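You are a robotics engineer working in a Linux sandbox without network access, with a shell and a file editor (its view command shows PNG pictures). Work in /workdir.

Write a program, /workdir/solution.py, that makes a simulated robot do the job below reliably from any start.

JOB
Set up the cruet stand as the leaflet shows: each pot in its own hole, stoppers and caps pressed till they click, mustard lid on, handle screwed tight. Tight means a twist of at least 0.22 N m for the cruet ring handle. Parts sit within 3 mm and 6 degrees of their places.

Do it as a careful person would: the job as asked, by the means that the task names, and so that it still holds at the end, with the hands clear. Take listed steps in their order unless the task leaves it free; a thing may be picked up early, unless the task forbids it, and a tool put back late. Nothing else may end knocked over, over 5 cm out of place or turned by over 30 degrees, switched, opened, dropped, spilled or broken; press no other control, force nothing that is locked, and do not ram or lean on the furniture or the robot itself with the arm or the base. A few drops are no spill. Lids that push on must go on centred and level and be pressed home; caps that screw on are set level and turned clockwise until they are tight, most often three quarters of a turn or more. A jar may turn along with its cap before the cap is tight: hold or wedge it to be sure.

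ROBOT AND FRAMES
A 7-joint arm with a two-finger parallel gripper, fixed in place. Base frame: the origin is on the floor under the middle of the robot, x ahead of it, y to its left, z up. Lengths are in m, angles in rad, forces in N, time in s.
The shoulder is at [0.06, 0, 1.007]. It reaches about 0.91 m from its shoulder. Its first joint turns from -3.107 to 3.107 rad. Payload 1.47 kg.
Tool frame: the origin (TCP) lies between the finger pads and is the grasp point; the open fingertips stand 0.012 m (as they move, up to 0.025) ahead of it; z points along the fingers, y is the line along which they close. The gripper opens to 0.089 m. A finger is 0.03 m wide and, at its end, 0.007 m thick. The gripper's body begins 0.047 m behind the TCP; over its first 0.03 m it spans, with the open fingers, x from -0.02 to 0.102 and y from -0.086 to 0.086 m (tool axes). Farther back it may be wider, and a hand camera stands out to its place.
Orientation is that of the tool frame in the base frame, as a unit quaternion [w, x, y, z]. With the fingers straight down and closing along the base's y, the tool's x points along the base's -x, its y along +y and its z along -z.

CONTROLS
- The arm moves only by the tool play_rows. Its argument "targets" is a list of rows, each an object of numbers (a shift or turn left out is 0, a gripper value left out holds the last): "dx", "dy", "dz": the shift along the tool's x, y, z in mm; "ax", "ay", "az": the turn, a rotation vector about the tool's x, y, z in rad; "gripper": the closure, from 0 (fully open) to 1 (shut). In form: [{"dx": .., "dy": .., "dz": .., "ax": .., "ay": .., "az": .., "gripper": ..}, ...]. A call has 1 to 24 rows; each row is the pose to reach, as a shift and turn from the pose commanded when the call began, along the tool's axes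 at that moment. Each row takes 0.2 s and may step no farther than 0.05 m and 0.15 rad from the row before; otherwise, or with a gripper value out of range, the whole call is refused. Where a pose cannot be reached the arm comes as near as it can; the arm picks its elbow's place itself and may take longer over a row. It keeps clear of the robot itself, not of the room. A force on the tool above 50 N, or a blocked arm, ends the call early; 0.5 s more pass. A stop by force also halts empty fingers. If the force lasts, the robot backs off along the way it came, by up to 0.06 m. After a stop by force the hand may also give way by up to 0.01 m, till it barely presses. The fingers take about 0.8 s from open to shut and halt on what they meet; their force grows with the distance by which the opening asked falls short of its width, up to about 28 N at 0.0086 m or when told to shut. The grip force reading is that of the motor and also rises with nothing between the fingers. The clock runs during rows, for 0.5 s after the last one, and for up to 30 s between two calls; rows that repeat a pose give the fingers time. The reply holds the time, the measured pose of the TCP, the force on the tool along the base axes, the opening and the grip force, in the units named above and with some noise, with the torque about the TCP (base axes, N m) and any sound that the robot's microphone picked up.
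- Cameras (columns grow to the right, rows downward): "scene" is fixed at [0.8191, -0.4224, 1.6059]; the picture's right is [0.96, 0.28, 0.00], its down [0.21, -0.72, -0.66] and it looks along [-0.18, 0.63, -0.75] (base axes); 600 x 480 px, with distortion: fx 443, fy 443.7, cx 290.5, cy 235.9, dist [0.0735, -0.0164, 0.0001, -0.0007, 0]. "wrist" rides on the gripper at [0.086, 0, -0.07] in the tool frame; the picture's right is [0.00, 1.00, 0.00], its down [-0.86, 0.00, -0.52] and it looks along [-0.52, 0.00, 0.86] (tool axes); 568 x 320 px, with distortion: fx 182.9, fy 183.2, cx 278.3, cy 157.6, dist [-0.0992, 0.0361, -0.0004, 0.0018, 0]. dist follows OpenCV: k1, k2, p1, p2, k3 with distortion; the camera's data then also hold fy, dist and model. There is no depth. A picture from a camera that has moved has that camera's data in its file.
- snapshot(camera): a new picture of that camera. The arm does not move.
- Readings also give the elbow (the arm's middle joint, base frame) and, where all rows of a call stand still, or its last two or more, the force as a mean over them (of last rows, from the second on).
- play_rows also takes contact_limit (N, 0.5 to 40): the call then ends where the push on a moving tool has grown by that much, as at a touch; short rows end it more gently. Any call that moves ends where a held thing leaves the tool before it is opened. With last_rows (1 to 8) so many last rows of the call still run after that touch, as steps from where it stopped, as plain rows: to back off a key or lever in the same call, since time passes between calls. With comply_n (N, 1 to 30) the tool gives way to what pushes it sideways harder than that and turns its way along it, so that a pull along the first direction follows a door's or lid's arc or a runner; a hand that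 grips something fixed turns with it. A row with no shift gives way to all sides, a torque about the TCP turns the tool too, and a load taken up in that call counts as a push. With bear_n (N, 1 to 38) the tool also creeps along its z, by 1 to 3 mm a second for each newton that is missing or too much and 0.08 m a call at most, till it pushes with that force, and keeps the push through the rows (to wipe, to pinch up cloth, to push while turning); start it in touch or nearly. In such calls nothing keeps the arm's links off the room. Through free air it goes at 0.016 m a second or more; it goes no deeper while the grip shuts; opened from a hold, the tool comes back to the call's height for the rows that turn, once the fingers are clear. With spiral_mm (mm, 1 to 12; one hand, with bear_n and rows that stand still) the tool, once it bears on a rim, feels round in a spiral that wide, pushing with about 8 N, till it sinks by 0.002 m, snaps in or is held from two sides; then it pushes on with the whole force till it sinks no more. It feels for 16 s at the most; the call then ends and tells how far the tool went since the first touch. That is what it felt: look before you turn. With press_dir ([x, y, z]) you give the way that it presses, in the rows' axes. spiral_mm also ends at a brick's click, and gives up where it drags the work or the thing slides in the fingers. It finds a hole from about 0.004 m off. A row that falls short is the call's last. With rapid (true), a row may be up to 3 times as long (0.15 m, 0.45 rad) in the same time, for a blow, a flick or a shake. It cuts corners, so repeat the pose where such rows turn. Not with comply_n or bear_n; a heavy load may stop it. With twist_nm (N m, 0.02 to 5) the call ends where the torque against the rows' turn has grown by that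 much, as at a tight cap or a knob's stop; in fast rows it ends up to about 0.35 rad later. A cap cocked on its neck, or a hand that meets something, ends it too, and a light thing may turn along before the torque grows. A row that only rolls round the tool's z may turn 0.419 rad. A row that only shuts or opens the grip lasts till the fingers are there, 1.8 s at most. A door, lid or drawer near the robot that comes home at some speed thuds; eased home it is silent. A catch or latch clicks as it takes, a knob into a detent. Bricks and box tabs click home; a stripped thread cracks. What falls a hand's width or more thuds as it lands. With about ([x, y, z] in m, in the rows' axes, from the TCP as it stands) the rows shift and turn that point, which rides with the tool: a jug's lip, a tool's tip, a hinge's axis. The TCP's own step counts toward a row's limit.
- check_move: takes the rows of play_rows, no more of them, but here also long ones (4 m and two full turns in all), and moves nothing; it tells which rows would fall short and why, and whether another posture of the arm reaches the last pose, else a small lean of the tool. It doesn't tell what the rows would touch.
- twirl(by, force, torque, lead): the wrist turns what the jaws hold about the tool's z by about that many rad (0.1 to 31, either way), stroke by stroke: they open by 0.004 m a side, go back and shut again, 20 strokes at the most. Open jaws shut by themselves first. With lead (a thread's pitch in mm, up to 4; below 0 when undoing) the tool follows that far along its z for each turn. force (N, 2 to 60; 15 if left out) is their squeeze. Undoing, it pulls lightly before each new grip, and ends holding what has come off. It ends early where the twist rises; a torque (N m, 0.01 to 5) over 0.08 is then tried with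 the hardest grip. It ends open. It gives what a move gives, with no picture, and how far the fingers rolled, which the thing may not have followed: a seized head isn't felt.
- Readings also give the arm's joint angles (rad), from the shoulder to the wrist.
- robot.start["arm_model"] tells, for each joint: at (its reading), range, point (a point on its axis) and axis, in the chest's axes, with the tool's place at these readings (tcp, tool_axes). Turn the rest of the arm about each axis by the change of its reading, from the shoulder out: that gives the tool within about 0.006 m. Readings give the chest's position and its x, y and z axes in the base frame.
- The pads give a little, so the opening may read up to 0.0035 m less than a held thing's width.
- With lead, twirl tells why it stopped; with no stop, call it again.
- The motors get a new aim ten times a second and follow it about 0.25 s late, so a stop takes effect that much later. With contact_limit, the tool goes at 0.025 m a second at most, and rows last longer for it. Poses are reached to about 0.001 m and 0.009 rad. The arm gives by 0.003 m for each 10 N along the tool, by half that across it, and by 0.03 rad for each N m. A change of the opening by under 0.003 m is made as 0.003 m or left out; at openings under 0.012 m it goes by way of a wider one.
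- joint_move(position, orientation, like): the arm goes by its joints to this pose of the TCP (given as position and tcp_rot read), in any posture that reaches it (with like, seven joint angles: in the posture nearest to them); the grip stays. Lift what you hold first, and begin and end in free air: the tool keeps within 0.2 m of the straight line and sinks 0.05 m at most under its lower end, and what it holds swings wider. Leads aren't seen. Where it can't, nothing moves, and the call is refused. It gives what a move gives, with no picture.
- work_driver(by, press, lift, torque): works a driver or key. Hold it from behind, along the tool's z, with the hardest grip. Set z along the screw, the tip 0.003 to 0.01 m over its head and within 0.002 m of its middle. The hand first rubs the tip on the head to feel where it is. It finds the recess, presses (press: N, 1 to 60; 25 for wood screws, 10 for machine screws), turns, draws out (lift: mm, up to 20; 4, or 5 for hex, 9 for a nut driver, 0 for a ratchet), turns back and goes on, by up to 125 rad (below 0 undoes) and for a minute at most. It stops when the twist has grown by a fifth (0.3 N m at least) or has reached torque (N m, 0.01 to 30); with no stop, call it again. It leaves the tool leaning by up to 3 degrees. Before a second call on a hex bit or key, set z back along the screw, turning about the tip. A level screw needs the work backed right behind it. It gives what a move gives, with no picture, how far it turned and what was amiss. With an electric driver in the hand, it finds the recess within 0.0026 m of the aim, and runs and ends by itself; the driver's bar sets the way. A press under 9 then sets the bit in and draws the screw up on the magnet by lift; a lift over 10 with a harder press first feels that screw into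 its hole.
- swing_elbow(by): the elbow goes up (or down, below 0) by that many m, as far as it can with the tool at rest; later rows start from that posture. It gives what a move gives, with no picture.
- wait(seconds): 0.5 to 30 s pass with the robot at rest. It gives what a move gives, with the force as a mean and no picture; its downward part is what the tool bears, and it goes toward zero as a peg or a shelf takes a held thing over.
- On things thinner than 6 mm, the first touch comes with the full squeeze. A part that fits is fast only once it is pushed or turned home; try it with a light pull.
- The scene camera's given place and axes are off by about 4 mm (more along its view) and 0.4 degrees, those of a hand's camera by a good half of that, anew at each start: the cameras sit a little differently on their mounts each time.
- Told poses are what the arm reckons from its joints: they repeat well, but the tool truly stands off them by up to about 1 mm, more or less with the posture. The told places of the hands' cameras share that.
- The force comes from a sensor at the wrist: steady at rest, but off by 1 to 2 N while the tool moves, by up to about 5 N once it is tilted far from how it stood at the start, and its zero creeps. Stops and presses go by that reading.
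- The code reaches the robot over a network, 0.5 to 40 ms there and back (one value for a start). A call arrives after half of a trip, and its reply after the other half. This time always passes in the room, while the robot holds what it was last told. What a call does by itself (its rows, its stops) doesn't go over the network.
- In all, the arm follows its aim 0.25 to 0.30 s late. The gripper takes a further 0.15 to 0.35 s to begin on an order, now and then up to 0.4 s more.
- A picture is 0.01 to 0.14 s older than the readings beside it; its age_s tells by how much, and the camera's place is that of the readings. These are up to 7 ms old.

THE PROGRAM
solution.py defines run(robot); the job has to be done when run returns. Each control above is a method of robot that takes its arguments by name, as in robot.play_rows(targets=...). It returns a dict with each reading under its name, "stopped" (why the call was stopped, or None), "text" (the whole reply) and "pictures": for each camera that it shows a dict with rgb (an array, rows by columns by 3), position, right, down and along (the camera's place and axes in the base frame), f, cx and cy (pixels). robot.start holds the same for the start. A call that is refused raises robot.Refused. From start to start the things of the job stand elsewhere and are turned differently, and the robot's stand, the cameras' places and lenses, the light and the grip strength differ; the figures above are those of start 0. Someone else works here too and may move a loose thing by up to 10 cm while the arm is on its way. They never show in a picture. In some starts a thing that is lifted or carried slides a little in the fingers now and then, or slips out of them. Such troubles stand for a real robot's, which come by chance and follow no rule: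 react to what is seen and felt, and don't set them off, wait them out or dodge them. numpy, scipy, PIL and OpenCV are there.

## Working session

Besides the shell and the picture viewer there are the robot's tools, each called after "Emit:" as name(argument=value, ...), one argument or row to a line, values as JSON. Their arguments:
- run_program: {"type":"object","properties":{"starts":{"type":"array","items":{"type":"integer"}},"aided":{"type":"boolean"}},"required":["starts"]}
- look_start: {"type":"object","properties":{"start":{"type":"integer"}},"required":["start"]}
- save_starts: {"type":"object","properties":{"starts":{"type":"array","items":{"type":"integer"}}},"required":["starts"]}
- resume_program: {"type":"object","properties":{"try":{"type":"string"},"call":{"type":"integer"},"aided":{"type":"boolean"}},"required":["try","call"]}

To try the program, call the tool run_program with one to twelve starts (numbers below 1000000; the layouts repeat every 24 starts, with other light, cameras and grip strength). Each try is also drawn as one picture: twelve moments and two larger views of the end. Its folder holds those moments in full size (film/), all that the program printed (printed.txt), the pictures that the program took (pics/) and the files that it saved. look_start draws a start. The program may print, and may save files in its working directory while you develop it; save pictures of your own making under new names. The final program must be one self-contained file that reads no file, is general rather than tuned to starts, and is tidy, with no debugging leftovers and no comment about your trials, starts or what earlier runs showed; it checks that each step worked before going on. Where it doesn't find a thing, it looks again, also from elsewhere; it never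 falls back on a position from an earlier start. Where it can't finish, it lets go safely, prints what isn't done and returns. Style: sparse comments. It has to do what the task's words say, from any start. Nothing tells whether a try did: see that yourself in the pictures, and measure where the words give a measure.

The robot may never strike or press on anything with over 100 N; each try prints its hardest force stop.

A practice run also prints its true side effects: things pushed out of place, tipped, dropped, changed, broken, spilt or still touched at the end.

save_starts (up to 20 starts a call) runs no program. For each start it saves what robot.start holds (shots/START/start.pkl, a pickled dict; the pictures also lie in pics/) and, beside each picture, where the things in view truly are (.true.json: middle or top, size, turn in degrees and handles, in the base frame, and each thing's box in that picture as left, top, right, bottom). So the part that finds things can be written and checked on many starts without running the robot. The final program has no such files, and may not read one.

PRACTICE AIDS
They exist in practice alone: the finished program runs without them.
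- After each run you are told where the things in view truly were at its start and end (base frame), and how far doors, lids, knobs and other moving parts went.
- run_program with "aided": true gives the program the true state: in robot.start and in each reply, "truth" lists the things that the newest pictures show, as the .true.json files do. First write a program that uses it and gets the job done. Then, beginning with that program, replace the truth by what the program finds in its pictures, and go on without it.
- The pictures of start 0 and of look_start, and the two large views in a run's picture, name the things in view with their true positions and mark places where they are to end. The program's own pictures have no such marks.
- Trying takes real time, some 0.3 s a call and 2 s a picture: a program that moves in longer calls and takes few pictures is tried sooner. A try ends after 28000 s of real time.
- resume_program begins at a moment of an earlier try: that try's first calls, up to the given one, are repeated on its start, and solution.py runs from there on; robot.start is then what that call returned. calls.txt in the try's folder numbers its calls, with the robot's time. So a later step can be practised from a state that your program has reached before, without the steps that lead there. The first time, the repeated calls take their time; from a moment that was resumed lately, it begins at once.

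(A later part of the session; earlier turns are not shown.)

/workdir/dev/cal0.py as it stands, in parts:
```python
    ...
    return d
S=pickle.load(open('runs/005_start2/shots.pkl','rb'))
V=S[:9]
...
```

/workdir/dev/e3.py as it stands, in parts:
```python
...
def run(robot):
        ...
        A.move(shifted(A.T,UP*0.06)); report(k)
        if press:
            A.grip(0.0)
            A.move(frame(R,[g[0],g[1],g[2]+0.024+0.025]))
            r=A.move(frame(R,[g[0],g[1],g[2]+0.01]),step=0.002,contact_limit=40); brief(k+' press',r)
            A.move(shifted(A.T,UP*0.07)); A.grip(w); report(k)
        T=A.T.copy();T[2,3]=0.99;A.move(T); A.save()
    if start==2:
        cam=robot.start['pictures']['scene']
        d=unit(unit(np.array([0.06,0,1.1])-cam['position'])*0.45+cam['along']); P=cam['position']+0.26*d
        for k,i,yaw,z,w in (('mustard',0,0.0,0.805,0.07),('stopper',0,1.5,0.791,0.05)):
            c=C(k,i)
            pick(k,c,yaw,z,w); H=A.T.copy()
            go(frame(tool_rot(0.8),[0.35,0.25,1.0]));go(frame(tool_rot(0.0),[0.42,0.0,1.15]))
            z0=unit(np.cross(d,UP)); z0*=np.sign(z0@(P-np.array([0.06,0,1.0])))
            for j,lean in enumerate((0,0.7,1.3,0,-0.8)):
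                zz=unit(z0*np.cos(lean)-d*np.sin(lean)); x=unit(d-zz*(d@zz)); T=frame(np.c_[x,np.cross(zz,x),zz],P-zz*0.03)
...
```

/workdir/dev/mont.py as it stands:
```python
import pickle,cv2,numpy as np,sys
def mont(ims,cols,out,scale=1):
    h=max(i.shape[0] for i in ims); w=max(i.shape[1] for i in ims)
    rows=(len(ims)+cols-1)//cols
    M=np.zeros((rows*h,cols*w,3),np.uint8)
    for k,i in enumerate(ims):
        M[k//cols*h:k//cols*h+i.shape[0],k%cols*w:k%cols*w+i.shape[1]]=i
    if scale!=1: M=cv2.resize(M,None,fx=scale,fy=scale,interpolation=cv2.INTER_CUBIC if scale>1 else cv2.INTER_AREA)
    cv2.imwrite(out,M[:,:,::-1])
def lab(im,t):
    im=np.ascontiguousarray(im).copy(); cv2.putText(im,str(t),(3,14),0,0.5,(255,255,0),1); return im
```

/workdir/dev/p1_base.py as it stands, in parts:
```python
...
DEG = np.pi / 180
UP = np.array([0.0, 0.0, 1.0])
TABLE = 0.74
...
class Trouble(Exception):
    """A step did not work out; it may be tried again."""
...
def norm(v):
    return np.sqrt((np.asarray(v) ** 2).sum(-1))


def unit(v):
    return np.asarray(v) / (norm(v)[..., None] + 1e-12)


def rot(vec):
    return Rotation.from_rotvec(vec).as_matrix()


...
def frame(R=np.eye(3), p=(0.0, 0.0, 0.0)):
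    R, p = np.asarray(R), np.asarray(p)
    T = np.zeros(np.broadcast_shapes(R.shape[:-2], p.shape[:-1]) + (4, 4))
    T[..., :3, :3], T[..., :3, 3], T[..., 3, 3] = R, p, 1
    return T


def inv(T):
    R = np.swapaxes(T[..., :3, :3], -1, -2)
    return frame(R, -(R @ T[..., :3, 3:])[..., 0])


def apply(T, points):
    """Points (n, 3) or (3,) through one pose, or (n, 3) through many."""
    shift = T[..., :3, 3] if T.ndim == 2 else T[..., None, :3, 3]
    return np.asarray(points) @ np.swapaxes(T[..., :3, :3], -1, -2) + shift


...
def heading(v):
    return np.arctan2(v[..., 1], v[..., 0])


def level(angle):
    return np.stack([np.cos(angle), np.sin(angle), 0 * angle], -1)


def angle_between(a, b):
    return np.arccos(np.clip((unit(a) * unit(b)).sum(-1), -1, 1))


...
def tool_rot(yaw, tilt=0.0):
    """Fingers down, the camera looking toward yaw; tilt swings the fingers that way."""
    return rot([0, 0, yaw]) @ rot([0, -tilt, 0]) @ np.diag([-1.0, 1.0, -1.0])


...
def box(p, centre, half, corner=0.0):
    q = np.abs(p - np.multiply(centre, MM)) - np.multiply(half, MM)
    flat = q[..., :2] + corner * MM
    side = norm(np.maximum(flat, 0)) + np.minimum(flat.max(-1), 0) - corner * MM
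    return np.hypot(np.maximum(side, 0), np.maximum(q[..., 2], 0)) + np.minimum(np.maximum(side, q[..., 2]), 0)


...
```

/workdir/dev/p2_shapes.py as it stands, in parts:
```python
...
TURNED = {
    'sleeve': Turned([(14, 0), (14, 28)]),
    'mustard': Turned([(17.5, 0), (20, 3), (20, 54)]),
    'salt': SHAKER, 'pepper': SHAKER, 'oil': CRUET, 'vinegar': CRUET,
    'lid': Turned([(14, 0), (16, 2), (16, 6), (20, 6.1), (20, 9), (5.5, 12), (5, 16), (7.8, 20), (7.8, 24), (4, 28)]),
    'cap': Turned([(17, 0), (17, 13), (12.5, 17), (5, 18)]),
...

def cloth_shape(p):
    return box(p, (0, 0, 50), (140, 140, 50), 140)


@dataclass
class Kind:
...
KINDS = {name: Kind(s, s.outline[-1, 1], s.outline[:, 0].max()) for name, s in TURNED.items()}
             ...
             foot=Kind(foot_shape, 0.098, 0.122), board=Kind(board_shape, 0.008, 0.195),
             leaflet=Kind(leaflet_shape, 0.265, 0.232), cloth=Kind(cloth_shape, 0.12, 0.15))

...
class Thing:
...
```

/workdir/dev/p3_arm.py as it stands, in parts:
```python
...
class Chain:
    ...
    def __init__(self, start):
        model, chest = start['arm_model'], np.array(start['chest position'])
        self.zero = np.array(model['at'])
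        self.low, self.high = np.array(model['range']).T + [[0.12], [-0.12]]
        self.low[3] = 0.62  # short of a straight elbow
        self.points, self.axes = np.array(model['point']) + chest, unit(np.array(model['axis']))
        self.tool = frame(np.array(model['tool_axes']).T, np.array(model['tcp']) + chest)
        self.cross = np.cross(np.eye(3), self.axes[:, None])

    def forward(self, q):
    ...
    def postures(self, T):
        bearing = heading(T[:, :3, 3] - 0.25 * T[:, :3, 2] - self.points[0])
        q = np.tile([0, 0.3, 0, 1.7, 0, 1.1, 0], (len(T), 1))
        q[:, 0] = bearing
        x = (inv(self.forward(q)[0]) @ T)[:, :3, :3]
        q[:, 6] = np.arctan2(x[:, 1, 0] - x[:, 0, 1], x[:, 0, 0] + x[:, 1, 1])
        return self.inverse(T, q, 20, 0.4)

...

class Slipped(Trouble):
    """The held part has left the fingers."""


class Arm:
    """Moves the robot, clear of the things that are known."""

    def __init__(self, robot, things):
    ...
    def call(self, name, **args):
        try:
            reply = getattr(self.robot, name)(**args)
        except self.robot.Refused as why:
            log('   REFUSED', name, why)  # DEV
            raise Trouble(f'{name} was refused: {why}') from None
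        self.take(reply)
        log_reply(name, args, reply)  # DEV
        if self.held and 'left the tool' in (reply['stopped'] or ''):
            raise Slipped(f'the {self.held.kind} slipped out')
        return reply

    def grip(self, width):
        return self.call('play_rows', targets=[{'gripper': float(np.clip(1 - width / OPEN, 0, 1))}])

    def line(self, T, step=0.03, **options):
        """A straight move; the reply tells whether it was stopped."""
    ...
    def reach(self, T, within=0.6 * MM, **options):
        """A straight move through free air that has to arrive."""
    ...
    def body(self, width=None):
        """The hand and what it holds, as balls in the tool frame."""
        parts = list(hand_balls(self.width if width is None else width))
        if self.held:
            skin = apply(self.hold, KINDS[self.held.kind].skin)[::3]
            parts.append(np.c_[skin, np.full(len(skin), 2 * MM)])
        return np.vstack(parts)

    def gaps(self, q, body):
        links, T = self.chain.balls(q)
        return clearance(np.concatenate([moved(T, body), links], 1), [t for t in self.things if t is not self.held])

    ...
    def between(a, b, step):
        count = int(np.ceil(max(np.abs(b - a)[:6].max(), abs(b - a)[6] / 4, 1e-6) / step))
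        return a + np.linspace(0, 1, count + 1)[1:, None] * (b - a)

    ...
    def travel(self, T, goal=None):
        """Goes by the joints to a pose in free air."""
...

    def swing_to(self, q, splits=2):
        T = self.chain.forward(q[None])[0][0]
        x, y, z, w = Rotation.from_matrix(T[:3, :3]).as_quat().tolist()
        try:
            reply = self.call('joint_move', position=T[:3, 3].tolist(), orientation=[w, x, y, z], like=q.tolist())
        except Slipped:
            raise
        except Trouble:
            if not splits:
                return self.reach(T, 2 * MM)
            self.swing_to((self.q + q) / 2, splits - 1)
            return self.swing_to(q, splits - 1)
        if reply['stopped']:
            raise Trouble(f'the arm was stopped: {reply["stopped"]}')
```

```bash
cd /workdir/dev; python3 - <<'E'
s=open('p2_shapes.py').read()
s=s.replace(", cloth=Kind(cloth_shape, 0.12, 0.15))",")").replace("""def cloth_shape(p):
    return box(p, (0, 0, 50), (140, 140, 50), 140)


""","")
open('p2_shapes.py','w').write(s)
E
cat > truth.py <<'E'
from p3_arm import *
import pickle
NAMES={'cruet stand foot':'foot','cruet spacer sleeve':'sleeve','cruet gallery plate':'gallery','stoneware oil cruet':'oil','stoneware vinegar cruet':'vinegar','china salt pot':'salt','china pepper pot':'pepper','stoneware mustard pot':'mustard','mustard pot lid':'lid','cruet stopper':'stopper','shaker cap':'cap','cruet ring handle':'handle','cruet gallery board':'gboard','cruet pot board':'pboard','cruet stand leaflet':'leaflet'}
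def quat_pose(r):
    w,x,y,z=r['tcp_rot']; return frame(Rotation.from_quat([x,y,z,w]).as_matrix(),r['position'])
E
cat > e4.py <<'E'
from truth import *
def ball(r): return Kind(lambda p: norm(p-[0,0,r])-r,2*r,r)
for k in list(TURNED)+['handle']: KINDS['~'+k]=ball(KINDS[k].bound)
KINDS['slab']=Kind(lambda p: box(p,(0,0,100),(2000,2000,100)),0.2,3)
def run(robot):
    rng=np.random.default_rng(int(os.getcwd().split('start')[-1]))
    things=[Thing('slab',frame(p=[0,0,TABLE]))]; A=Arm(robot,things); seen={}; shots=[]
    def upd(tr):
        new={}
        for t in tr: new.setdefault(NAMES[t['name']],[]).append(t)
        for k,v in new.items():
            if k in('cap','stopper') and len(v)==1 and len(seen.get(k,[]))==2:
                i=np.argmin([norm(np.subtract(t['centre'],v[0]['centre'])) for t in seen[k]]); seen[k][i]=v[0]
            elif k in('cap','stopper') and len(v)==1 and len(seen.get(k,[]))==1 and norm(np.subtract(seen[k][0]['centre'],v[0]['centre']))>0.02: seen[k].append(v[0])
            else: seen[k]=v
    def world():
        out=[]
        for k,v in seen.items():
            for t in v:
                c=np.array(t['centre']); R=rot(UP*t['yaw']*DEG)
                if k in('gboard','pboard'): out.append(Thing('board',frame(R,[c[0],c[1],TABLE+0.012])))
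                elif k in('foot','gallery','leaflet') or t['tilt']<2: out.append(Thing(k,frame(R,c-UP*KINDS[k].height/2)))
                else: out.append(Thing('~'+k,frame(p=c-UP*KINDS[k].bound)))
        things[:]=out
    def snap(tag):
        s=robot.snapshot(camera='wrist'); d=dict(s['pictures']['wrist']); upd(s['truth'])
        d.update(tag=tag,T=A.T.copy(),q=A.q.copy(),width=A.width,truth=s['truth'],seen={k:list(v) for k,v in seen.items()}); shots.append(d)
    upd(robot.start['truth'])
    T=A.T.copy(); T[2,3]=max(T[2,3],1.09); A.line(T)
    for az,side in [(a,-1) for a in (100,70,40,10)]+[(a,1) for a in (-25,5,35,65)]:
        az=(az+rng.uniform(-4,4))*DEG
        A.travel(frame(tool_rot(az+side*np.pi/2,-10*DEG),[0.06,0,1.12]+0.53*level(np.array(az)))); snap('survey')
    assert 'leaflet' in seen
    world()
    targets=[t for t in things if t.kind not in('board','leaflet')]; targets+=[t for t in targets if t.kind=='foot']
    targets.sort(key=lambda t:-heading(t.middle))
    p=robot.start['pictures']['wrist']; M=inv(quat_pose(robot.start))@frame(np.array([p['right'],p['down'],p['along']]).T,p['position'])
    for t in targets:
        if rng.random()<0.6: A.grip(rng.choice([0.0888,0.0888,0.07,0.058,0.05,0.042,0.035,0.02]))
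        big=t.kind in('foot','gallery'); dirs=[]
        for j in range(4):
            n=60; d=(rng.uniform(0.17,0.28) if big else (0.22,0.17,0.14,0.13)[j]*rng.uniform(.85,1.15))+np.abs(rng.normal(0,0.03,n))
            tilt=rng.choice([0,0,-20,15,30,45,55])*DEG+rng.normal(0,.15,n)*(rng.random(n)<.6); tilt[-15:]=rng.uniform(.3,.9,15)
            R=np.array([tool_rot(y,tl) for y,tl in zip(rng.uniform(0,7,n),tilt)])
            ray=unit(np.c_[rng.normal(0,.2,n),rng.uniform(-.4,.25,n),np.ones(n)])
            T=frame(R,t.middle-(R@apply(M,ray*d[:,None])[...,None])[...,0])
            q,ok=A.chain.postures(T); ok&=A.gaps(q,A.body())>0.022
            v=unit(t.middle-(T@M)[:,:3,3])
            cost=np.abs(q-A.q).max(1)*.5+rng.random(n)+np.where(ok,0,99)+np.arange(n)//45*1.0+d*4
            for u in dirs: cost+=2*(angle_between(v,u)<.5)
            i=np.argmin(cost)
            if not ok[i]: log('no view',t.kind); continue
            try: A.travel(T[i],q[i])
            except Trouble as e:
                log('TROUBLE',e); print('trouble',e)
                if 'stopped' in str(e): pickle.dump(shots,open('shots.pkl','wb')); return
                continue
            dirs.append(v[i]); snap(t.kind); world()
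    pickle.dump(shots,open('shots.pkl','wb'))
E
cat > ../solution.py <<'E'
import sys
sys.path.insert(0,'/workdir/dev')
from e4 import run
E
df -h /workdir | tail -1
```

```text
/dev/vda        252G  1.9G   80G   3% /
```

Emit:
run_program(
  starts=[0,3,7,15],
  aided=true,
)

```text
start 0: the program crashed; ended at 24 s after 20 calls; force stops 0; side effects: none; picture: runs/010_start0/film.png
truly, at the start (base frame, m): cruet stand foot middle [0.589, 0.216, 0.789], turned -31.0 degrees; cruet spacer sleeve middle [0.885, -0.083, 0.758], turned -79.0 degrees; cruet gallery plate middle [0.787, 0.031, 0.771], turned -45.0 degrees; stoneware oil cruet middle [0.4, 0.622, 0.763], turned 131.0 degrees; stoneware vinegar cruet middle [0.522, 0.507, 0.763], turned -44.0 degrees; china salt pot middle [0.177, 0.482, 0.756], turned -135.0 degrees; china pepper pot middle [0.447, 0.328, 0.78], turned -41.0 degrees; stoneware mustard pot middle [0.697, -0.11, 0.775], turned 112.0 degrees; mustard pot lid middle [0.507, 0.04, 0.754], turned 36.0 degrees; cruet stopper middle [0.419, 0.27, 0.754], turned 140.0 degrees; cruet stopper middle [0.495, 0.383, 0.762], turned 40.0 degrees; shaker cap middle [0.37, 0.227, 0.754], turned -52.0 degrees; shaker cap middle [0.181, 0.384, 0.757], turned -44.0 degrees; cruet ring handle middle [0.629, -0.051, 0.756], turned -28.0 degrees; cruet gallery board middle [0.746, -0.011, 0.75], turned -45.0 degrees
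truly, at the end (base frame, m): cruet stand foot middle [0.589, 0.216, 0.789], turned -31.0 degrees; cruet spacer sleeve middle [0.885, -0.083, 0.758], turned -79.0 degrees; cruet gallery plate middle [0.787, 0.031, 0.771], turned -45.0 degrees; stoneware oil cruet middle [0.4, 0.622, 0.763], turned 131.0 degrees; stoneware vinegar cruet middle [0.522, 0.507, 0.763], turned -44.0 degrees; china salt pot middle [0.177, 0.482, 0.756], turned -135.0 degrees; china pepper pot middle [0.447, 0.328, 0.78], turned -41.0 degrees; stoneware mustard pot middle [0.697, -0.11, 0.775], turned 112.0 degrees; mustard pot lid middle [0.507, 0.04, 0.754], turned 36.0 degrees; cruet stopper middle [0.419, 0.27, 0.754], turned 140.0 degrees; cruet stopper middle [0.495, 0.383, 0.762], turned 40.0 degrees; shaker cap middle [0.37, 0.227, 0.754], turned -52.0 degrees; shaker cap middle [0.181, 0.384, 0.757], turned -44.0 degrees; cruet ring handle middle [0.629, -0.051, 0.756], turned -28.0 degrees; cruet pot board middle [0.326, 0.385, 0.751], turned -46.0 degrees
Traceback (most recent call last):
  File "/workdir/dev/e4.py", line 33, in run
    assert 'leaflet' in seen
           ^^^^^^^^^^^^^^^^^
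AssertionError

start 3: the program crashed; ended at 188 s after 188 calls; force stops 0; side effects: none; picture: runs/010_start3/film.png
truly, at the start (base frame, m): cruet stand foot middle [0.403, 0.318, 0.789], turned -55.0 degrees; cruet spacer sleeve middle [0.604, -0.057, 0.762], turned -163.0 degrees; cruet gallery plate middle [0.675, 0.076, 0.768], turned -34.0 degrees; stoneware oil cruet middle [0.27, 0.458, 0.805], turned -59.0 degrees; stoneware vinegar cruet middle [0.372, 0.617, 0.763], turned 134.0 degrees; china salt pot middle [0.033, 0.532, 0.78], turned -97.0 degrees; china pepper pot middle [0.095, 0.607, 0.78], turned 170.0 degrees; stoneware mustard pot middle [0.551, 0.036, 0.775], turned -47.0 degrees; mustard pot lid middle [0.493, 0.168, 0.762], turned -134.0 degrees; cruet stopper middle [0.252, 0.379, 0.754], turned 102.0 degrees; cruet stopper middle [0.316, 0.49, 0.762], turned 148.0 degrees; shaker cap middle [0.18, 0.365, 0.757], turned -71.0 degrees; shaker cap middle [-0.012, 0.467, 0.755], turned -85.0 degrees; cruet ring handle middle [0.328, 0.164, 0.749], turned -130.0 degrees; cruet gallery board middle [0.578, 0.088, 0.75], turned -47.0 degrees; cruet stand leaflet middle [0.743, 0.291, 0.873], turned -46.0 degrees
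truly, at the end (base frame, m): cruet stand foot middle [0.403, 0.318, 0.789], turned -55.0 degrees; cruet spacer sleeve middle [0.604, -0.057, 0.762], turned -163.0 degrees; cruet gallery plate middle [0.675, 0.076, 0.768], turned -34.0 degrees; stoneware oil cruet middle [0.27, 0.458, 0.805], turned -59.0 degrees; stoneware vinegar cruet middle [0.372, 0.617, 0.763], turned 134.0 degrees; china salt pot middle [0.033, 0.532, 0.78], turned -97.0 degrees; china pepper pot middle [0.095, 0.607, 0.78], turned 170.0 degrees; stoneware mustard pot middle [0.551, 0.036, 0.775], turned -47.0 degrees; mustard pot lid middle [0.493, 0.168, 0.762], turned -134.0 degrees; cruet stopper middle [0.252, 0.379, 0.754], turned 102.0 degrees; cruet stopper middle [0.316, 0.49, 0.762], turned 148.0 degrees; shaker cap middle [0.18, 0.365, 0.757], turned -71.0 degrees; shaker cap middle [-0.012, 0.467, 0.755], turned -85.0 degrees; cruet ring handle middle [0.328, 0.164, 0.749], turned -130.0 degrees; cruet gallery board middle [0.578, 0.088, 0.75], turned -47.0 degrees; small blue t-shirt middle [0.933, 0.021, 0.775], its own corners (two of the hem, then the upper outer ends) [[0.886, -0.026, 0.742], [0.923, 0.015, 0.741], [1.025, -0.022, 0.741], [0.841, 0.038, 0.741]], the middle of its top edge [1.017, 0.087, 0.744], 21% lying open
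Traceback (most recent call last):
  File "/workdir/dev/e4.py", line 58, in run
    dirs.append(v[i]); snap(t.kind); world()
                       ~~~~^^^^^^^^
  File "/workdir/dev/e4.py", line 26, in snap
    s=robot.snapshot(camera='wrist'); d=dict(s['pictures']['wrist']); upd(s['truth'])
                                                                      ~~~^^^^^^^^^^^^
  File "/workdir/dev/e4.py", line 10, in upd
    for t in tr: new.setdefault(NAMES[t['name']],[]).append(t)
                                ~~~~~^^^^^^^^^^^
KeyError: 'small blue t-shirt'

start 7: the program crashed; ended at 20 s after 17 calls; force stops 0; side effects: none; picture: runs/010_start7/film.png
truly, at the start (base frame, m): cruet stand foot middle [0.552, 0.488, 0.789], turned 47.0 degrees; cruet spacer sleeve middle [0.689, -0.066, 0.754], turned -121.0 degrees; cruet gallery plate middle [0.717, 0.172, 0.771], turned -45.0 degrees; stoneware oil cruet middle [0.287, 0.607, 0.805], turned 147.0 degrees; stoneware vinegar cruet middle [0.376, 0.721, 0.797], turned 112.0 degrees; china salt pot middle [0.176, 0.437, 0.78], turned -73.0 degrees; china pepper pot middle [0.367, 0.472, 0.78], turned -95.0 degrees; stoneware mustard pot middle [0.804, 0.045, 0.771], turned -38.0 degrees; mustard pot lid middle [0.477, 0.166, 0.754], turned -11.0 degrees; cruet stopper middle [0.17, 0.509, 0.762], turned -104.0 degrees; cruet stopper middle [0.308, 0.385, 0.754], turned 37.0 degrees; shaker cap middle [0.087, 0.548, 0.757], turned 149.0 degrees; shaker cap middle [0.245, 0.453, 0.757], turned 121.0 degrees; cruet ring handle middle [0.41, 0.259, 0.749], turned 147.0 degrees
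truly, at the end (base frame, m): cruet stand foot middle [0.552, 0.488, 0.789], turned 47.0 degrees; cruet spacer sleeve middle [0.689, -0.066, 0.754], turned -121.0 degrees; cruet gallery plate middle [0.717, 0.172, 0.771], turned -45.0 degrees; stoneware oil cruet middle [0.287, 0.607, 0.805], turned 147.0 degrees; stoneware vinegar cruet middle [0.376, 0.721, 0.797], turned 112.0 degrees; china salt pot middle [0.176, 0.437, 0.78], turned -73.0 degrees; china pepper pot middle [0.367, 0.472, 0.78], turned -95.0 degrees; stoneware mustard pot middle [0.804, 0.045, 0.771], turned -38.0 degrees; mustard pot lid middle [0.477, 0.166, 0.754], turned -11.0 degrees; cruet stopper middle [0.17, 0.509, 0.762], turned -104.0 degrees; cruet stopper middle [0.308, 0.385, 0.754], turned 37.0 degrees; shaker cap middle [0.087, 0.548, 0.757], turned 149.0 degrees; shaker cap middle [0.245, 0.453, 0.757], turned 121.0 degrees; cruet ring handle middle [0.41, 0.259, 0.749], turned 147.0 degrees; cruet pot board middle [0.26, 0.537, 0.751], turned -46.0 degrees
Traceback (most recent call last):
  File "/workdir/dev/e4.py", line 33, in run
    assert 'leaflet' in seen
           ^^^^^^^^^^^^^^^^^
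AssertionError

start 15: the program crashed; ended at 18 s after 17 calls; force stops 0; side effects: none; picture: runs/010_start15/film.png
truly, at the start (base frame, m): cruet stand foot middle [0.481, 0.401, 0.789], turned -63.0 degrees; cruet spacer sleeve middle [0.734, 0.021, 0.753], turned -134.0 degrees; cruet gallery plate middle [0.726, 0.192, 0.77], turned 133.0 degrees; stoneware oil cruet middle [0.304, 0.706, 0.805], turned -105.0 degrees; stoneware vinegar cruet middle [0.369, 0.602, 0.805], turned 75.0 degrees; china salt pot middle [0.176, 0.672, 0.78], turned 95.0 degrees; china pepper pot middle [0.24, 0.505, 0.78], turned 177.0 degrees; stoneware mustard pot middle [0.655, 0.059, 0.775], turned -55.0 degrees; mustard pot lid middle [0.389, 0.195, 0.754], turned -85.0 degrees; cruet stopper middle [0.218, 0.438, 0.762], turned 137.0 degrees; cruet stopper middle [0.036, 0.654, 0.752], turned -142.0 degrees; shaker cap middle [0.132, 0.62, 0.757], turned 43.0 degrees; shaker cap middle [0.321, 0.526, 0.757], turned -51.0 degrees; cruet ring handle middle [0.502, 0.091, 0.755], turned 30.0 degrees; cruet pot board middle [0.247, 0.567, 0.751], turned -47.0 degrees
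truly, at the end (base frame, m): cruet stand foot middle [0.481, 0.401, 0.789], turned -63.0 degrees; cruet spacer sleeve middle [0.734, 0.021, 0.753], turned -134.0 degrees; cruet gallery plate middle [0.726, 0.192, 0.77], turned 133.0 degrees; stoneware oil cruet middle [0.304, 0.706, 0.805], turned -105.0 degrees; stoneware vinegar cruet middle [0.369, 0.602, 0.805], turned 75.0 degrees; china salt pot middle [0.176, 0.672, 0.78], turned 95.0 degrees; china pepper pot middle [0.24, 0.505, 0.78], turned 177.0 degrees; stoneware mustard pot middle [0.655, 0.059, 0.775], turned -55.0 degrees; mustard pot lid middle [0.389, 0.195, 0.754], turned -85.0 degrees; cruet stopper middle [0.218, 0.438, 0.762], turned 137.0 degrees; cruet stopper middle [0.036, 0.654, 0.752], turned -142.0 degrees; shaker cap middle [0.132, 0.62, 0.757], turned 43.0 degrees; shaker cap middle [0.321, 0.526, 0.757], turned -51.0 degrees; cruet ring handle middle [0.502, 0.091, 0.755], turned 30.0 degrees; cruet pot board middle [0.247, 0.567, 0.751], turned -47.0 degrees
Traceback (most recent call last):
  File "/workdir/dev/e4.py", line 33, in run
    assert 'leaflet' in seen
           ^^^^^^^^^^^^^^^^^
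AssertionError
```

```bash
cd /workdir/dev; cat > t1.py <<'E'
from mont import *
import glob
f=sorted(glob.glob('../runs/010_start0/pics/*wrist.png'))[1:]
g=sorted(glob.glob('../runs/010_start3/pics/*wrist.png'))[9::4]
mont([lab(cv2.imread(x)[:,:,::-1],x[-13:]) for x in f+g][:20],4,'../view/a.png',0.85)
E
python3 t1.py; grep -c . ../runs/010_start3/log.txt; grep -v '^    \.' ../runs/010_start*/log.txt | cut -c1-220; grep offlike ../runs/010_start*/log.txt | head
```

```text
135
../runs/010_start3/log.txt:   REFUSED joint_move it found no way there; nothing moved
../runs/010_start3/log.txt:   REFUSED joint_move it found no way there; nothing moved
../runs/010_start3/log.txt:   REFUSED joint_move it found no way there; nothing moved
../runs/010_start3/log.txt:   REFUSED joint_move it found no way there; nothing moved
../runs/010_start3/log.txt:   REFUSED joint_move it found no way there; nothing moved
../runs/010_start3/log.txt:   REFUSED joint_move it found no way there; nothing moved
../runs/010_start3/log.txt:   REFUSED joint_move it found no way there; nothing moved
../runs/010_start3/log.txt:   REFUSED joint_move it found no way there; nothing moved
../runs/010_start3/log.txt:   REFUSED joint_move it found no way there; nothing moved
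../runs/010_start3/log.txt:   REFUSED joint_move it found no way there; nothing moved
../runs/010_start3/log.txt:no view ~vinegar
../runs/010_start3/log.txt:no view ~handle
../runs/010_start0/log.txt:    . 10.4 joint_move {'offlike': np.float64(0.12)} [0.2584, 0.4915, 1.1204] [0.5, 0.0, -0.1] 0.0888
../runs/010_start3/log.txt:    . 3.6 joint_move {'offlike': np.float64(0.12)} [0.0006, 0.5258, 1.1201] [0.1, -0.5, 0.3] 0.0887
../runs/010_start3/log.txt:    . 41.0 joint_move {'offlike': np.float64(0.11)} [0.0039, 0.4544, 0.8846] [0.3, -0.7, 1.4] 0.0581
../runs/010_start3/log.txt:    . 78.2 joint_move {'offlike': np.float64(0.23)} [0.1723, 0.3841, 0.8509] [-0.8, 3.2, -1.5] 0.0887
../runs/010_start3/log.txt:    . 82.6 joint_move {'offlike': np.float64(0.12)} [0.199, 0.3513, 0.8692] [-0.1, 2.8, -1.2] 0.0415
../runs/010_start3/log.txt:    . 92.1 joint_move {'offlike': np.float64(0.18)} [0.2014, 0.4308, 0.941] [-1.2, 4.9, -1.2] 0.0415
../runs/010_start3/log.txt:    . 93.2 joint_move {'offlike': np.float64(0.2)} [0.2017, 0.431, 0.8707] [-1.2, 4.9, -0.9] 0.0415
../runs/010_start3/log.txt:    . 136.0 joint_move {'offlike': np.float64(0.15)} [0.2, 0.3271, 0.8266] [0.3, 0.0, 0.4] 0.0884
../runs/010_start3/log.txt:    . 137.9 joint_move {'offlike': np.float64(0.28)} [0.2216, 0.3555, 0.8309] [-0.2, 2.5, -0.7] 0.0884
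../runs/010_start3/log.txt:    . 174.7 joint_move {'offlike': np.float64(0.11)} [0.4332, 0.062, 0.8233] [0.3, -0.5, 0.6] 0.0496
```

View /workdir/view/a.png

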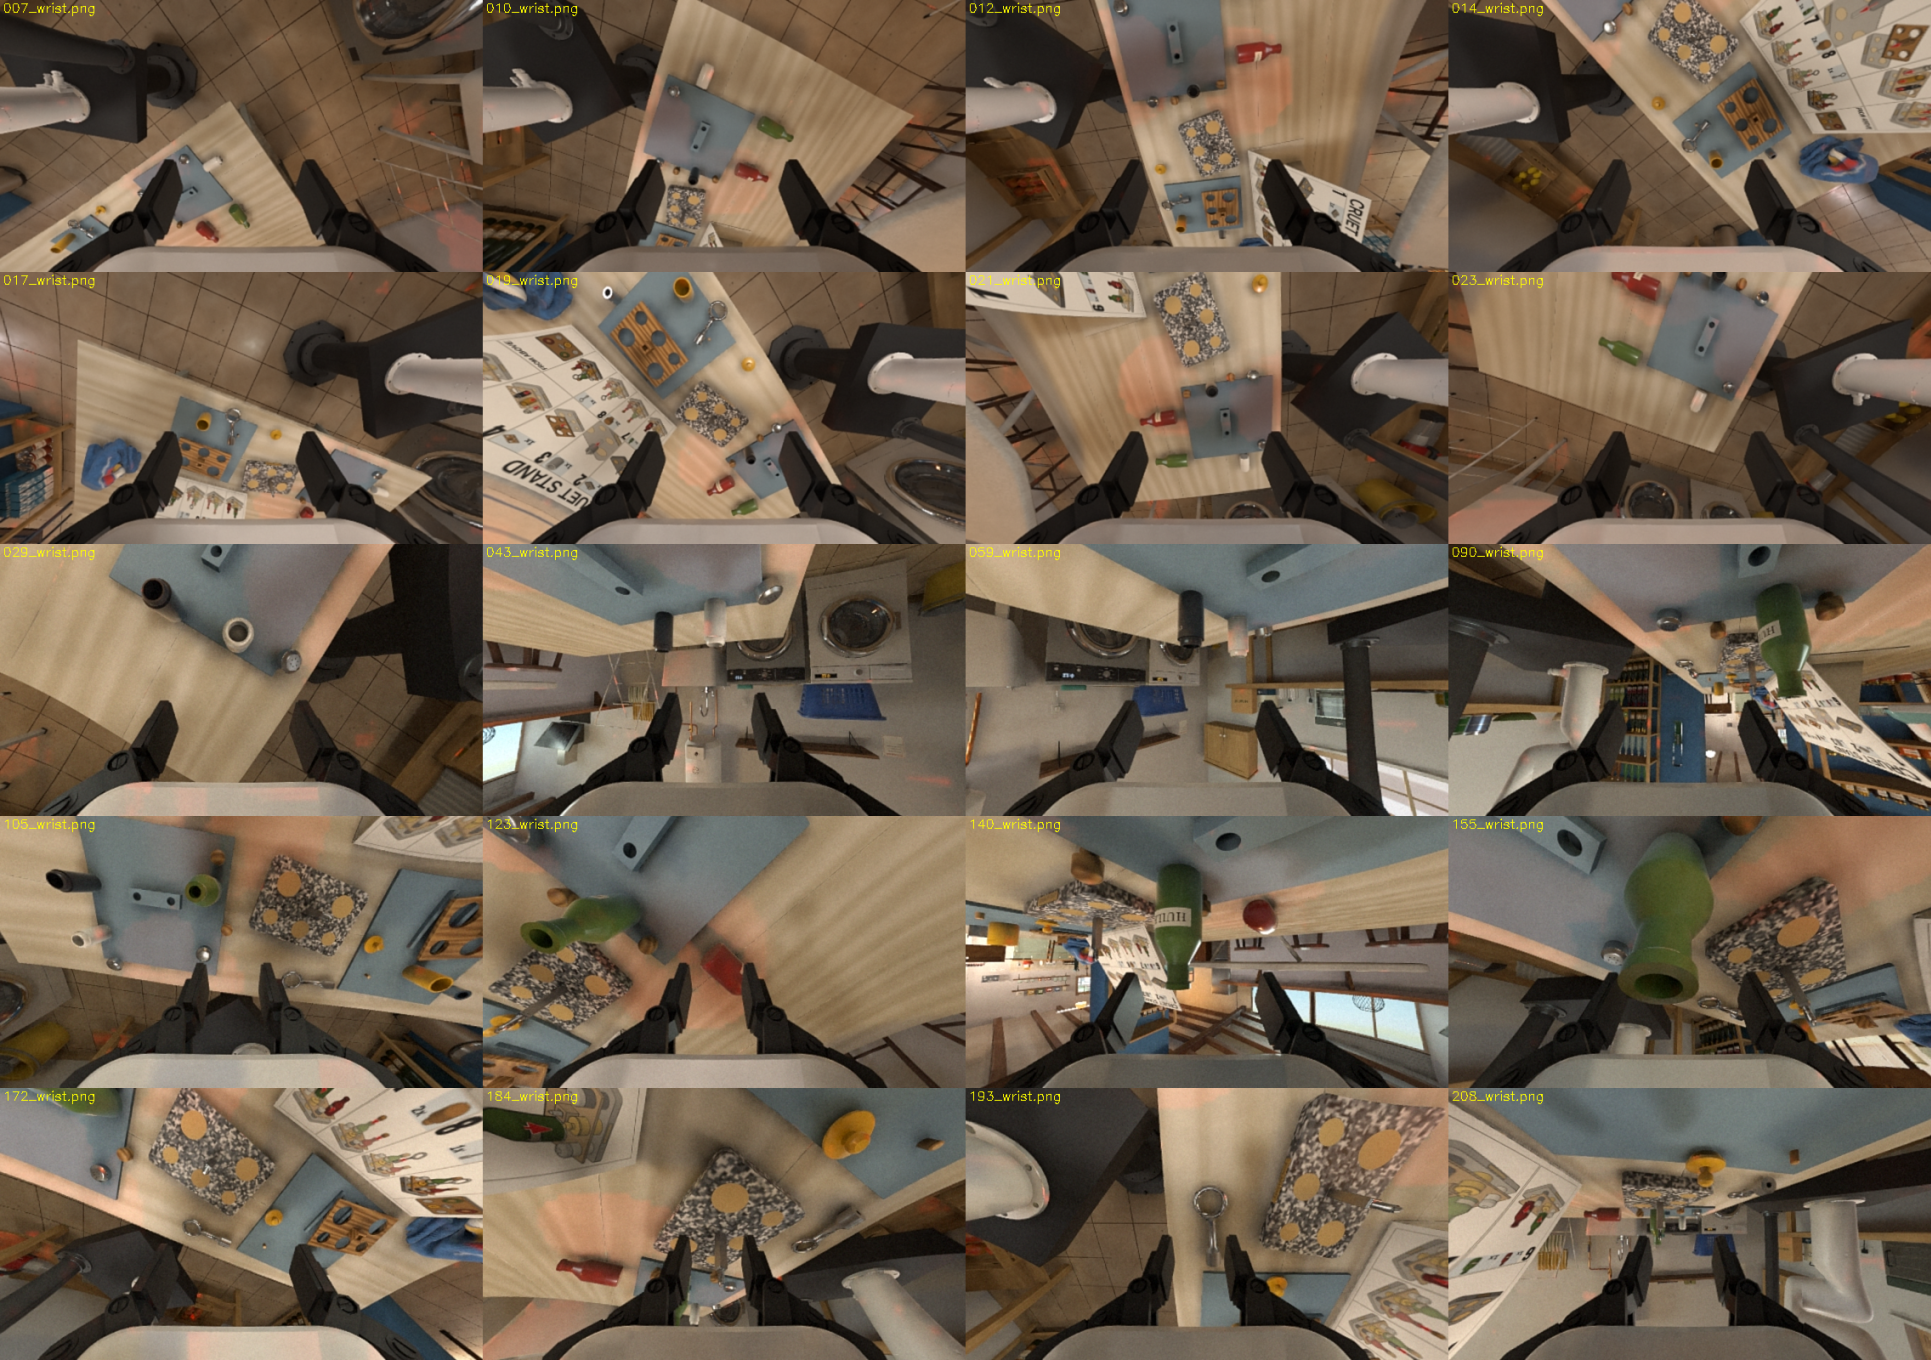

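```bash
cd /workdir/runs/010_start3; grep -n -B2 -A3 REFUSED log.txt | cut -c1-150 | head -50; grep -n -i -B1 'refus' calls.txt | cut -c1-330 | head -24; sed -n 20,24p calls.txt | cut -c1-300
```

```text
8-    . 18.2 joint_move {} [0.4949, 0.3025, 1.1204] [-0.1, 0.7, -0.4] 0.0887
9-    . 19.7 joint_move {} [0.3059, 0.4688, 1.1194] [0.0, 0.8, -0.8] 0.0887
10:   REFUSED joint_move it found no way there; nothing moved
11-    . 21.8 joint_move {} [0.1472, 0.5537, 0.994] [-0.2, 1.2, -0.7] 0.0887
12:   REFUSED joint_move it found no way there; nothing moved
13-    . 22.8 joint_move {} [0.0552, 0.5652, 0.9296] [-0.9, 1.6, -1.6] 0.0887
14:   REFUSED joint_move it found no way there; nothing moved
15-    . 24.9 play_rows {'n': 4, 'to': [-105.4, 39.6, 26.4, 0.06, 0.077, -0.068]} [-0.0425, 0.5545, 0.8665] [-0.3, 2.2, -1.5] 0.0887
16-    . 25.7 play_rows {'n': 1, 'to': [1.5, 0.1, 1.3, 0.001, -0.001, -0.002]} [-0.041, 0.5537, 0.8663] [-0.4, 1.9, -1.1] 0.0887
17-    . 28.8 joint_move {} [0.0424, 0.5126, 0.8897] [-0.2, -0.5, -0.4] 0.0887
--
37-    . 56.9 joint_move {} [0.04, 0.6151, 0.8899] [0.2, 0.6, 0.2] 0.0887
38-    . 58.3 joint_move {} [0.0272, 0.6068, 0.8578] [0.1, 2.3, -0.9] 0.0887
39:   REFUSED joint_move it found no way there; nothing moved
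40-    . 59.4 joint_move {} [0.0367, 0.6173, 0.8673] [-1.1, 3.7, -0.6] 0.0887
41:   REFUSED joint_move it found no way there; nothing moved
42-    . 60.3 joint_move {} [0.0404, 0.6258, 0.8801] [-1.0, 4.1, -1.1] 0.0887
43:   REFUSED joint_move it found no way there; nothing moved
44-    . 61.5 play_rows {'n': 3, 'to': [-12.3, 12.8, -11.0, -0.027, -0.151, -0.204]} [0.038, 0.6364, 0.8978] [-1.4, 4.7, -1.5] 0.0887
45:   REFUSED joint_move it found no way there; nothing moved
46:   REFUSED joint_move it found no way there; nothing moved
47-    . 62.4 joint_move {} [0.0371, 0.6363, 0.8903] [-1.2, 5.3, -1.3] 0.0887
48-    . 63.1 joint_move {} [0.0383, 0.6367, 0.8831] [-1.2, 4.9, -1.2] 0.0887
49:   REFUSED joint_move it found no way there; nothing moved
50-    . 63.9 joint_move {} [0.0392, 0.6369, 0.8759] [-1.7, 4.7, -1.1] 0.0887
51:   REFUSED joint_move it found no way there; nothing moved
52-    . 64.7 play_rows {'n': 1, 'to': [6.3, -0.8, 4.4, 0.002, 0.001, -0.003]} [0.0393, 0.6357, 0.8679] [-0.8, 5.1, -0.9] 0.0887
53-    . 66.3 joint_move {} [0.0946, 0.5738, 0.8642] [-0.1, 2.6, -0.7] 0.0887
54-    . 67.7 joint_move {} [0.1393, 0.547, 0.9106] [0.0, 0.3, 0.8] 0.0887
20 24.9 s play_rows
21 25.7 s play_rows
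22 25.7 s snapshot
23 28.8 s joint_move
24 28.8 s snapshot
```

```bash
cd /workdir/dev; python3 - <<'E'
s=open('p3_arm.py').read()
a=s.index("    def swing_to(self")
s=s[:a]+'''    def swing_to(self, q):
        T = self.chain.forward(q[None])[0][0]
        x, y, z, w = Rotation.from_matrix(T[:3, :3]).as_quat().tolist()
        try:
            stopped = self.call('joint_move', position=T[:3, 3].tolist(), orientation=[w, x, y, z],
                                like=q.tolist())['stopped']
        except Refused:
            for T in self.chain.forward(self.between(self.q, q, 0.25))[0]:
                self.reach(T, 10 * MM)
            return
        if stopped:
            raise Trouble(f'the arm was stopped: {stopped}')
'''
s=s.replace("raise Trouble(f'{name} was refused: {why}') from None","raise Refused(f'{name} was refused: {why}') from None")
s=s.replace('''class Slipped(Trouble):
    """The held part has left the fingers."""
''','''class Slipped(Trouble):
    """The held part has left the fingers."""


class Refused(Trouble):
    """The robot did not take a call."""
''')
open('p3_arm.py','w').write(s)
s=open('e4.py').read()
s=s.replace("for t in tr: new.setdefault(NAMES[t['name']],[]).append(t)","for t in tr:\n            if t['name'] in NAMES: new.setdefault(NAMES[t['name']],[]).append(t)")
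s=s.replace("""    assert 'leaflet' in seen
""","""    for x,y,z,yw,tl in ((.42,.22,1.07,0,10),(.45,.15,1.06,45,10),(.55,.25,1.08,-5,5),(.55,.1,1.08,50,0),(.5,.2,1.05,60,15),(.35,.15,1.03,-5,10)):
        try: A.travel(frame(tool_rot(yw*DEG,tl*DEG),[x,y,z])); snap('leaflet')
        except Trouble as e: log(e)
        if 'leaflet' in seen: break
    else:
        print('no leaflet'); pickle.dump(shots,open('shots.pkl','wb')); return
""")
s=s.replace("for az,side in [(a,-1) for a in (100,70,40,10)]+[(a,1) for a in (-25,5,35,65)]:","for az,side in [(a,-1) for a in (85,55,25)]+[(a,1) for a in (-20,10,40)]:")
s=s.replace("tilt=rng.choice([0,0,-20,15,30,45,55])*DEG+rng.normal(0,.15,n)*(rng.random(n)<.6); tilt[-15:]=rng.uniform(.3,.9,15)","tilt=rng.choice([0,0,0,-25,-12,12,25,42])*DEG+rng.normal(0,.15,n)*(rng.random(n)<.6); tilt[-15:]=rng.uniform(.3,.8,15)")
open('e4.py','w').write(s)
E
```

```text
(no output)
```

Emit:
run_program(
  starts=[0,3,7,15],
  aided=true,
)

```text
start 0: the program ran to its end; ended at 59 s after 33 calls; force stops 0; side effects: none; picture: runs/011_start0/film.png
truly, at the start (base frame, m): cruet stand foot middle [0.589, 0.216, 0.789], turned -31.0 degrees; cruet spacer sleeve middle [0.885, -0.083, 0.758], turned -79.0 degrees; cruet gallery plate middle [0.787, 0.031, 0.771], turned -45.0 degrees; stoneware oil cruet middle [0.4, 0.622, 0.763], turned 131.0 degrees; stoneware vinegar cruet middle [0.522, 0.507, 0.763], turned -44.0 degrees; china salt pot middle [0.177, 0.482, 0.756], turned -135.0 degrees; china pepper pot middle [0.447, 0.328, 0.78], turned -41.0 degrees; stoneware mustard pot middle [0.697, -0.11, 0.775], turned 112.0 degrees; mustard pot lid middle [0.507, 0.04, 0.754], turned 36.0 degrees; cruet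 stopper middle [0.419, 0.27, 0.754], turned 140.0 degrees; cruet stopper middle [0.495, 0.383, 0.762], turned 40.0 degrees; shaker cap middle [0.37, 0.227, 0.754], turned -52.0 degrees; shaker cap middle [0.181, 0.384, 0.757], turned -44.0 degrees; cruet ring handle middle [0.629, -0.051, 0.756], turned -28.0 degrees; cruet gallery board middle [0.746, -0.011, 0.75], turned -45.0 degrees
truly, at the end (base frame, m): cruet stand foot middle [0.589, 0.216, 0.789], turned -31.0 degrees; cruet spacer sleeve middle [0.885, -0.083, 0.758], turned -79.0 degrees; cruet gallery plate middle [0.787, 0.031, 0.771], turned -45.0 degrees; stoneware oil cruet middle [0.4, 0.622, 0.763], turned 131.0 degrees; stoneware vinegar cruet middle [0.522, 0.507, 0.763], turned -44.0 degrees; china salt pot middle [0.177, 0.482, 0.756], turned -135.0 degrees; china pepper pot middle [0.447, 0.328, 0.78], turned -41.0 degrees; stoneware mustard pot middle [0.697, -0.11, 0.775], turned 112.0 degrees; mustard pot lid middle [0.507, 0.04, 0.754], turned 36.0 degrees; cruet stopper middle [0.419, 0.27, 0.754], turned 140.0 degrees; cruet stopper middle [0.495, 0.383, 0.762], turned 40.0 degrees; shaker cap middle [0.37, 0.227, 0.754], turned -52.0 degrees; shaker cap middle [0.181, 0.384, 0.757], turned -44.0 degrees; cruet ring handle middle [0.629, -0.051, 0.756], turned -28.0 degrees; cruet pot board middle [0.326, 0.385, 0.751], turned -46.0 degrees
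no leaflet

start 3: the program ran to its end; ended at 215 s after 193 calls; force stops 0; side effects: none; picture: runs/011_start3/film.png
truly, at the start (base frame, m): cruet stand foot middle [0.403, 0.318, 0.789], turned -55.0 degrees; cruet spacer sleeve middle [0.604, -0.057, 0.762], turned -163.0 degrees; cruet gallery plate middle [0.675, 0.076, 0.768], turned -34.0 degrees; stoneware oil cruet middle [0.27, 0.458, 0.805], turned -59.0 degrees; stoneware vinegar cruet middle [0.372, 0.617, 0.763], turned 134.0 degrees; china salt pot middle [0.033, 0.532, 0.78], turned -97.0 degrees; china pepper pot middle [0.095, 0.607, 0.78], turned 170.0 degrees; stoneware mustard pot middle [0.551, 0.036, 0.775], turned -47.0 degrees; mustard pot lid middle [0.493, 0.168, 0.762], turned -134.0 degrees; cruet stopper middle [0.252, 0.379, 0.754], turned 102.0 degrees; cruet stopper middle [0.316, 0.49, 0.762], turned 148.0 degrees; shaker cap middle [0.18, 0.365, 0.757], turned -71.0 degrees; shaker cap middle [-0.012, 0.467, 0.755], turned -85.0 degrees; cruet ring handle middle [0.328, 0.164, 0.749], turned -130.0 degrees; cruet gallery board middle [0.578, 0.088, 0.75], turned -47.0 degrees; cruet stand leaflet middle [0.743, 0.291, 0.873], turned -46.0 degrees
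truly, at the end (base frame, m): cruet stand foot middle [0.403, 0.318, 0.789], turned -55.0 degrees; cruet spacer sleeve middle [0.604, -0.057, 0.762], turned -163.0 degrees; cruet gallery plate middle [0.675, 0.076, 0.768], turned -34.0 degrees; stoneware oil cruet middle [0.27, 0.458, 0.805], turned -59.0 degrees; stoneware vinegar cruet middle [0.372, 0.617, 0.763], turned 134.0 degrees; china salt pot middle [0.033, 0.532, 0.78], turned -97.0 degrees; china pepper pot middle [0.095, 0.607, 0.78], turned 170.0 degrees; stoneware mustard pot middle [0.551, 0.036, 0.775], turned -47.0 degrees; mustard pot lid middle [0.493, 0.168, 0.762], turned -134.0 degrees; cruet stopper middle [0.252, 0.379, 0.754], turned 102.0 degrees; cruet stopper middle [0.316, 0.49, 0.762], turned 148.0 degrees; shaker cap middle [0.18, 0.365, 0.757], turned -71.0 degrees; shaker cap middle [-0.012, 0.467, 0.755], turned -85.0 degrees; cruet ring handle middle [0.328, 0.164, 0.749], turned -130.0 degrees; cruet gallery board middle [0.578, 0.088, 0.75], turned -47.0 degrees; small blue t-shirt middle [0.933, 0.021, 0.775], its own corners (two of the hem, then the upper outer ends) [[0.886, -0.026, 0.742], [0.923, 0.015, 0.741], [1.025, -0.022, 0.741], [0.841, 0.038, 0.741]], the middle of its top edge [1.017, 0.087, 0.744], 21% lying open

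start 7: the program ran to its end; ended at 196 s after 181 calls; force stops 0; side effects: none; picture: runs/011_start7/film.png
truly, at the start (base frame, m): cruet stand foot middle [0.552, 0.488, 0.789], turned 47.0 degrees; cruet spacer sleeve middle [0.689, -0.066, 0.754], turned -121.0 degrees; cruet gallery plate middle [0.717, 0.172, 0.771], turned -45.0 degrees; stoneware oil cruet middle [0.287, 0.607, 0.805], turned 147.0 degrees; stoneware vinegar cruet middle [0.376, 0.721, 0.797], turned 112.0 degrees; china salt pot middle [0.176, 0.437, 0.78], turned -73.0 degrees; china pepper pot middle [0.367, 0.472, 0.78], turned -95.0 degrees; stoneware mustard pot middle [0.804, 0.045, 0.771], turned -38.0 degrees; mustard pot lid middle [0.477, 0.166, 0.754], turned -11.0 degrees; cruet stopper middle [0.17, 0.509, 0.762], turned -104.0 degrees; cruet stopper middle [0.308, 0.385, 0.754], turned 37.0 degrees; shaker cap middle [0.087, 0.548, 0.757], turned 149.0 degrees; shaker cap middle [0.245, 0.453, 0.757], turned 121.0 degrees; cruet ring handle middle [0.41, 0.259, 0.749], turned 147.0 degrees
truly, at the end (base frame, m): cruet stand foot middle [0.552, 0.488, 0.789], turned 47.0 degrees; cruet spacer sleeve middle [0.689, -0.066, 0.754], turned -121.0 degrees; cruet gallery plate middle [0.717, 0.172, 0.771], turned -45.0 degrees; stoneware oil cruet middle [0.287, 0.607, 0.805], turned 147.0 degrees; stoneware vinegar cruet middle [0.376, 0.721, 0.797], turned 112.0 degrees; china salt pot middle [0.176, 0.437, 0.78], turned -73.0 degrees; china pepper pot middle [0.367, 0.472, 0.78], turned -95.0 degrees; stoneware mustard pot middle [0.804, 0.045, 0.771], turned -38.0 degrees; mustard pot lid middle [0.477, 0.166, 0.754], turned -11.0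 degrees; cruet stopper middle [0.17, 0.509, 0.762], turned -104.0 degrees; cruet stopper middle [0.308, 0.385, 0.754], turned 37.0 degrees; shaker cap middle [0.087, 0.548, 0.757], turned 149.0 degrees; shaker cap middle [0.245, 0.453, 0.757], turned 121.0 degrees; cruet ring handle middle [0.41, 0.259, 0.749], turned 147.0 degrees; cruet gallery board middle [0.675, 0.131, 0.75], turned -45.0 degrees; small blue t-shirt middle [1.039, 0.057, 0.775], its own corners (two of the hem, then the upper outer ends) [[0.992, 0.009, 0.742], [1.029, 0.05, 0.741], [1.131, 0.013, 0.741], [0.947, 0.073, 0.741]], the middle of its top edge [1.123, 0.122, 0.744], 21% lying open

start 15: the program ran to its end; ended at 208 s after 180 calls; force stops 0; side effects: none; picture: runs/011_start15/film.png
truly, at the start (base frame, m): cruet stand foot middle [0.481, 0.401, 0.789], turned -63.0 degrees; cruet spacer sleeve middle [0.734, 0.021, 0.753], turned -134.0 degrees; cruet gallery plate middle [0.726, 0.192, 0.77], turned 133.0 degrees; stoneware oil cruet middle [0.304, 0.706, 0.805], turned -105.0 degrees; stoneware vinegar cruet middle [0.369, 0.602, 0.805], turned 75.0 degrees; china salt pot middle [0.176, 0.672, 0.78], turned 95.0 degrees; china pepper pot middle [0.24, 0.505, 0.78], turned 177.0 degrees; stoneware mustard pot middle [0.655, 0.059, 0.775], turned -55.0 degrees; mustard pot lid middle [0.389, 0.195, 0.754], turned -85.0 degrees; cruet stopper middle [0.218, 0.438, 0.762], turned 137.0 degrees; cruet stopper middle [0.036, 0.654, 0.752], turned -142.0 degrees; shaker cap middle [0.132, 0.62, 0.757], turned 43.0 degrees; shaker cap middle [0.321, 0.526, 0.757], turned -51.0 degrees; cruet ring handle middle [0.502, 0.091, 0.755], turned 30.0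 degrees; cruet pot board middle [0.247, 0.567, 0.751], turned -47.0 degrees
truly, at the end (base frame, m): cruet stand foot middle [0.481, 0.401, 0.789], turned -63.0 degrees; cruet spacer sleeve middle [0.734, 0.021, 0.753], turned -134.0 degrees; cruet gallery plate middle [0.726, 0.192, 0.77], turned 133.0 degrees; stoneware oil cruet middle [0.304, 0.706, 0.805], turned -105.0 degrees; stoneware vinegar cruet middle [0.369, 0.602, 0.805], turned 75.0 degrees; china salt pot middle [0.176, 0.672, 0.78], turned 95.0 degrees; china pepper pot middle [0.24, 0.505, 0.78], turned 177.0 degrees; stoneware mustard pot middle [0.655, 0.059, 0.775], turned -55.0 degrees; mustard pot lid middle [0.389, 0.195, 0.754], turned -85.0 degrees; cruet stopper middle [0.218, 0.438, 0.762], turned 137.0 degrees; cruet stopper middle [0.036, 0.654, 0.752], turned -142.0 degrees; shaker cap middle [0.132, 0.62, 0.757], turned 43.0 degrees; shaker cap middle [0.321, 0.526, 0.757], turned -51.0 degrees; cruet ring handle middle [0.502, 0.091, 0.755], turned 30.0 degrees; cruet gallery board middle [0.641, 0.159, 0.75], turned -44.0 degrees; small blue t-shirt middle [1.004, 0.092, 0.775], its own corners (two of the hem, then the upper outer ends) [[0.957, 0.044, 0.742], [0.993, 0.086, 0.741], [1.095, 0.048, 0.741], [0.911, 0.108, 0.741]], the middle of its top edge [1.087, 0.158, 0.744], 21% lying open
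```

```bash
cd /workdir/dev; python3 - <<'E'
s=open('e4.py').read()
s=s.replace("""    else:
        print('no leaflet'); pickle.dump(shots,open('shots.pkl','wb')); return
""","")
s=s.replace("((.42,.22,1.07,0,10),(.45,.15,1.06,45,10),(.55,.25,1.08,-5,5),(.55,.1,1.08,50,0),(.5,.2,1.05,60,15),(.35,.15,1.03,-5,10))","((.42,.22,1.07,0,10),(.5,.15,1.06,45,10),(.55,.2,1.05,50,15))")
s=s.replace("""        things[:]=out
""","""        if 'leaflet' not in seen:
            c=np.array(seen['gboard'][0]['centre'])+[.145,.19,0] if 'gboard' in seen else np.array(seen['gallery'][0]['centre'])+[.08,.16,0]
            for s in (-.03,.03): out.append(Thing('leaflet',frame(rot(-UP*45*DEG),[c[0]+s,c[1]-s,TABLE])))
        things[:]=out
""")
open('e4.py','w').write(s)
E
```

```text
(no output)
```

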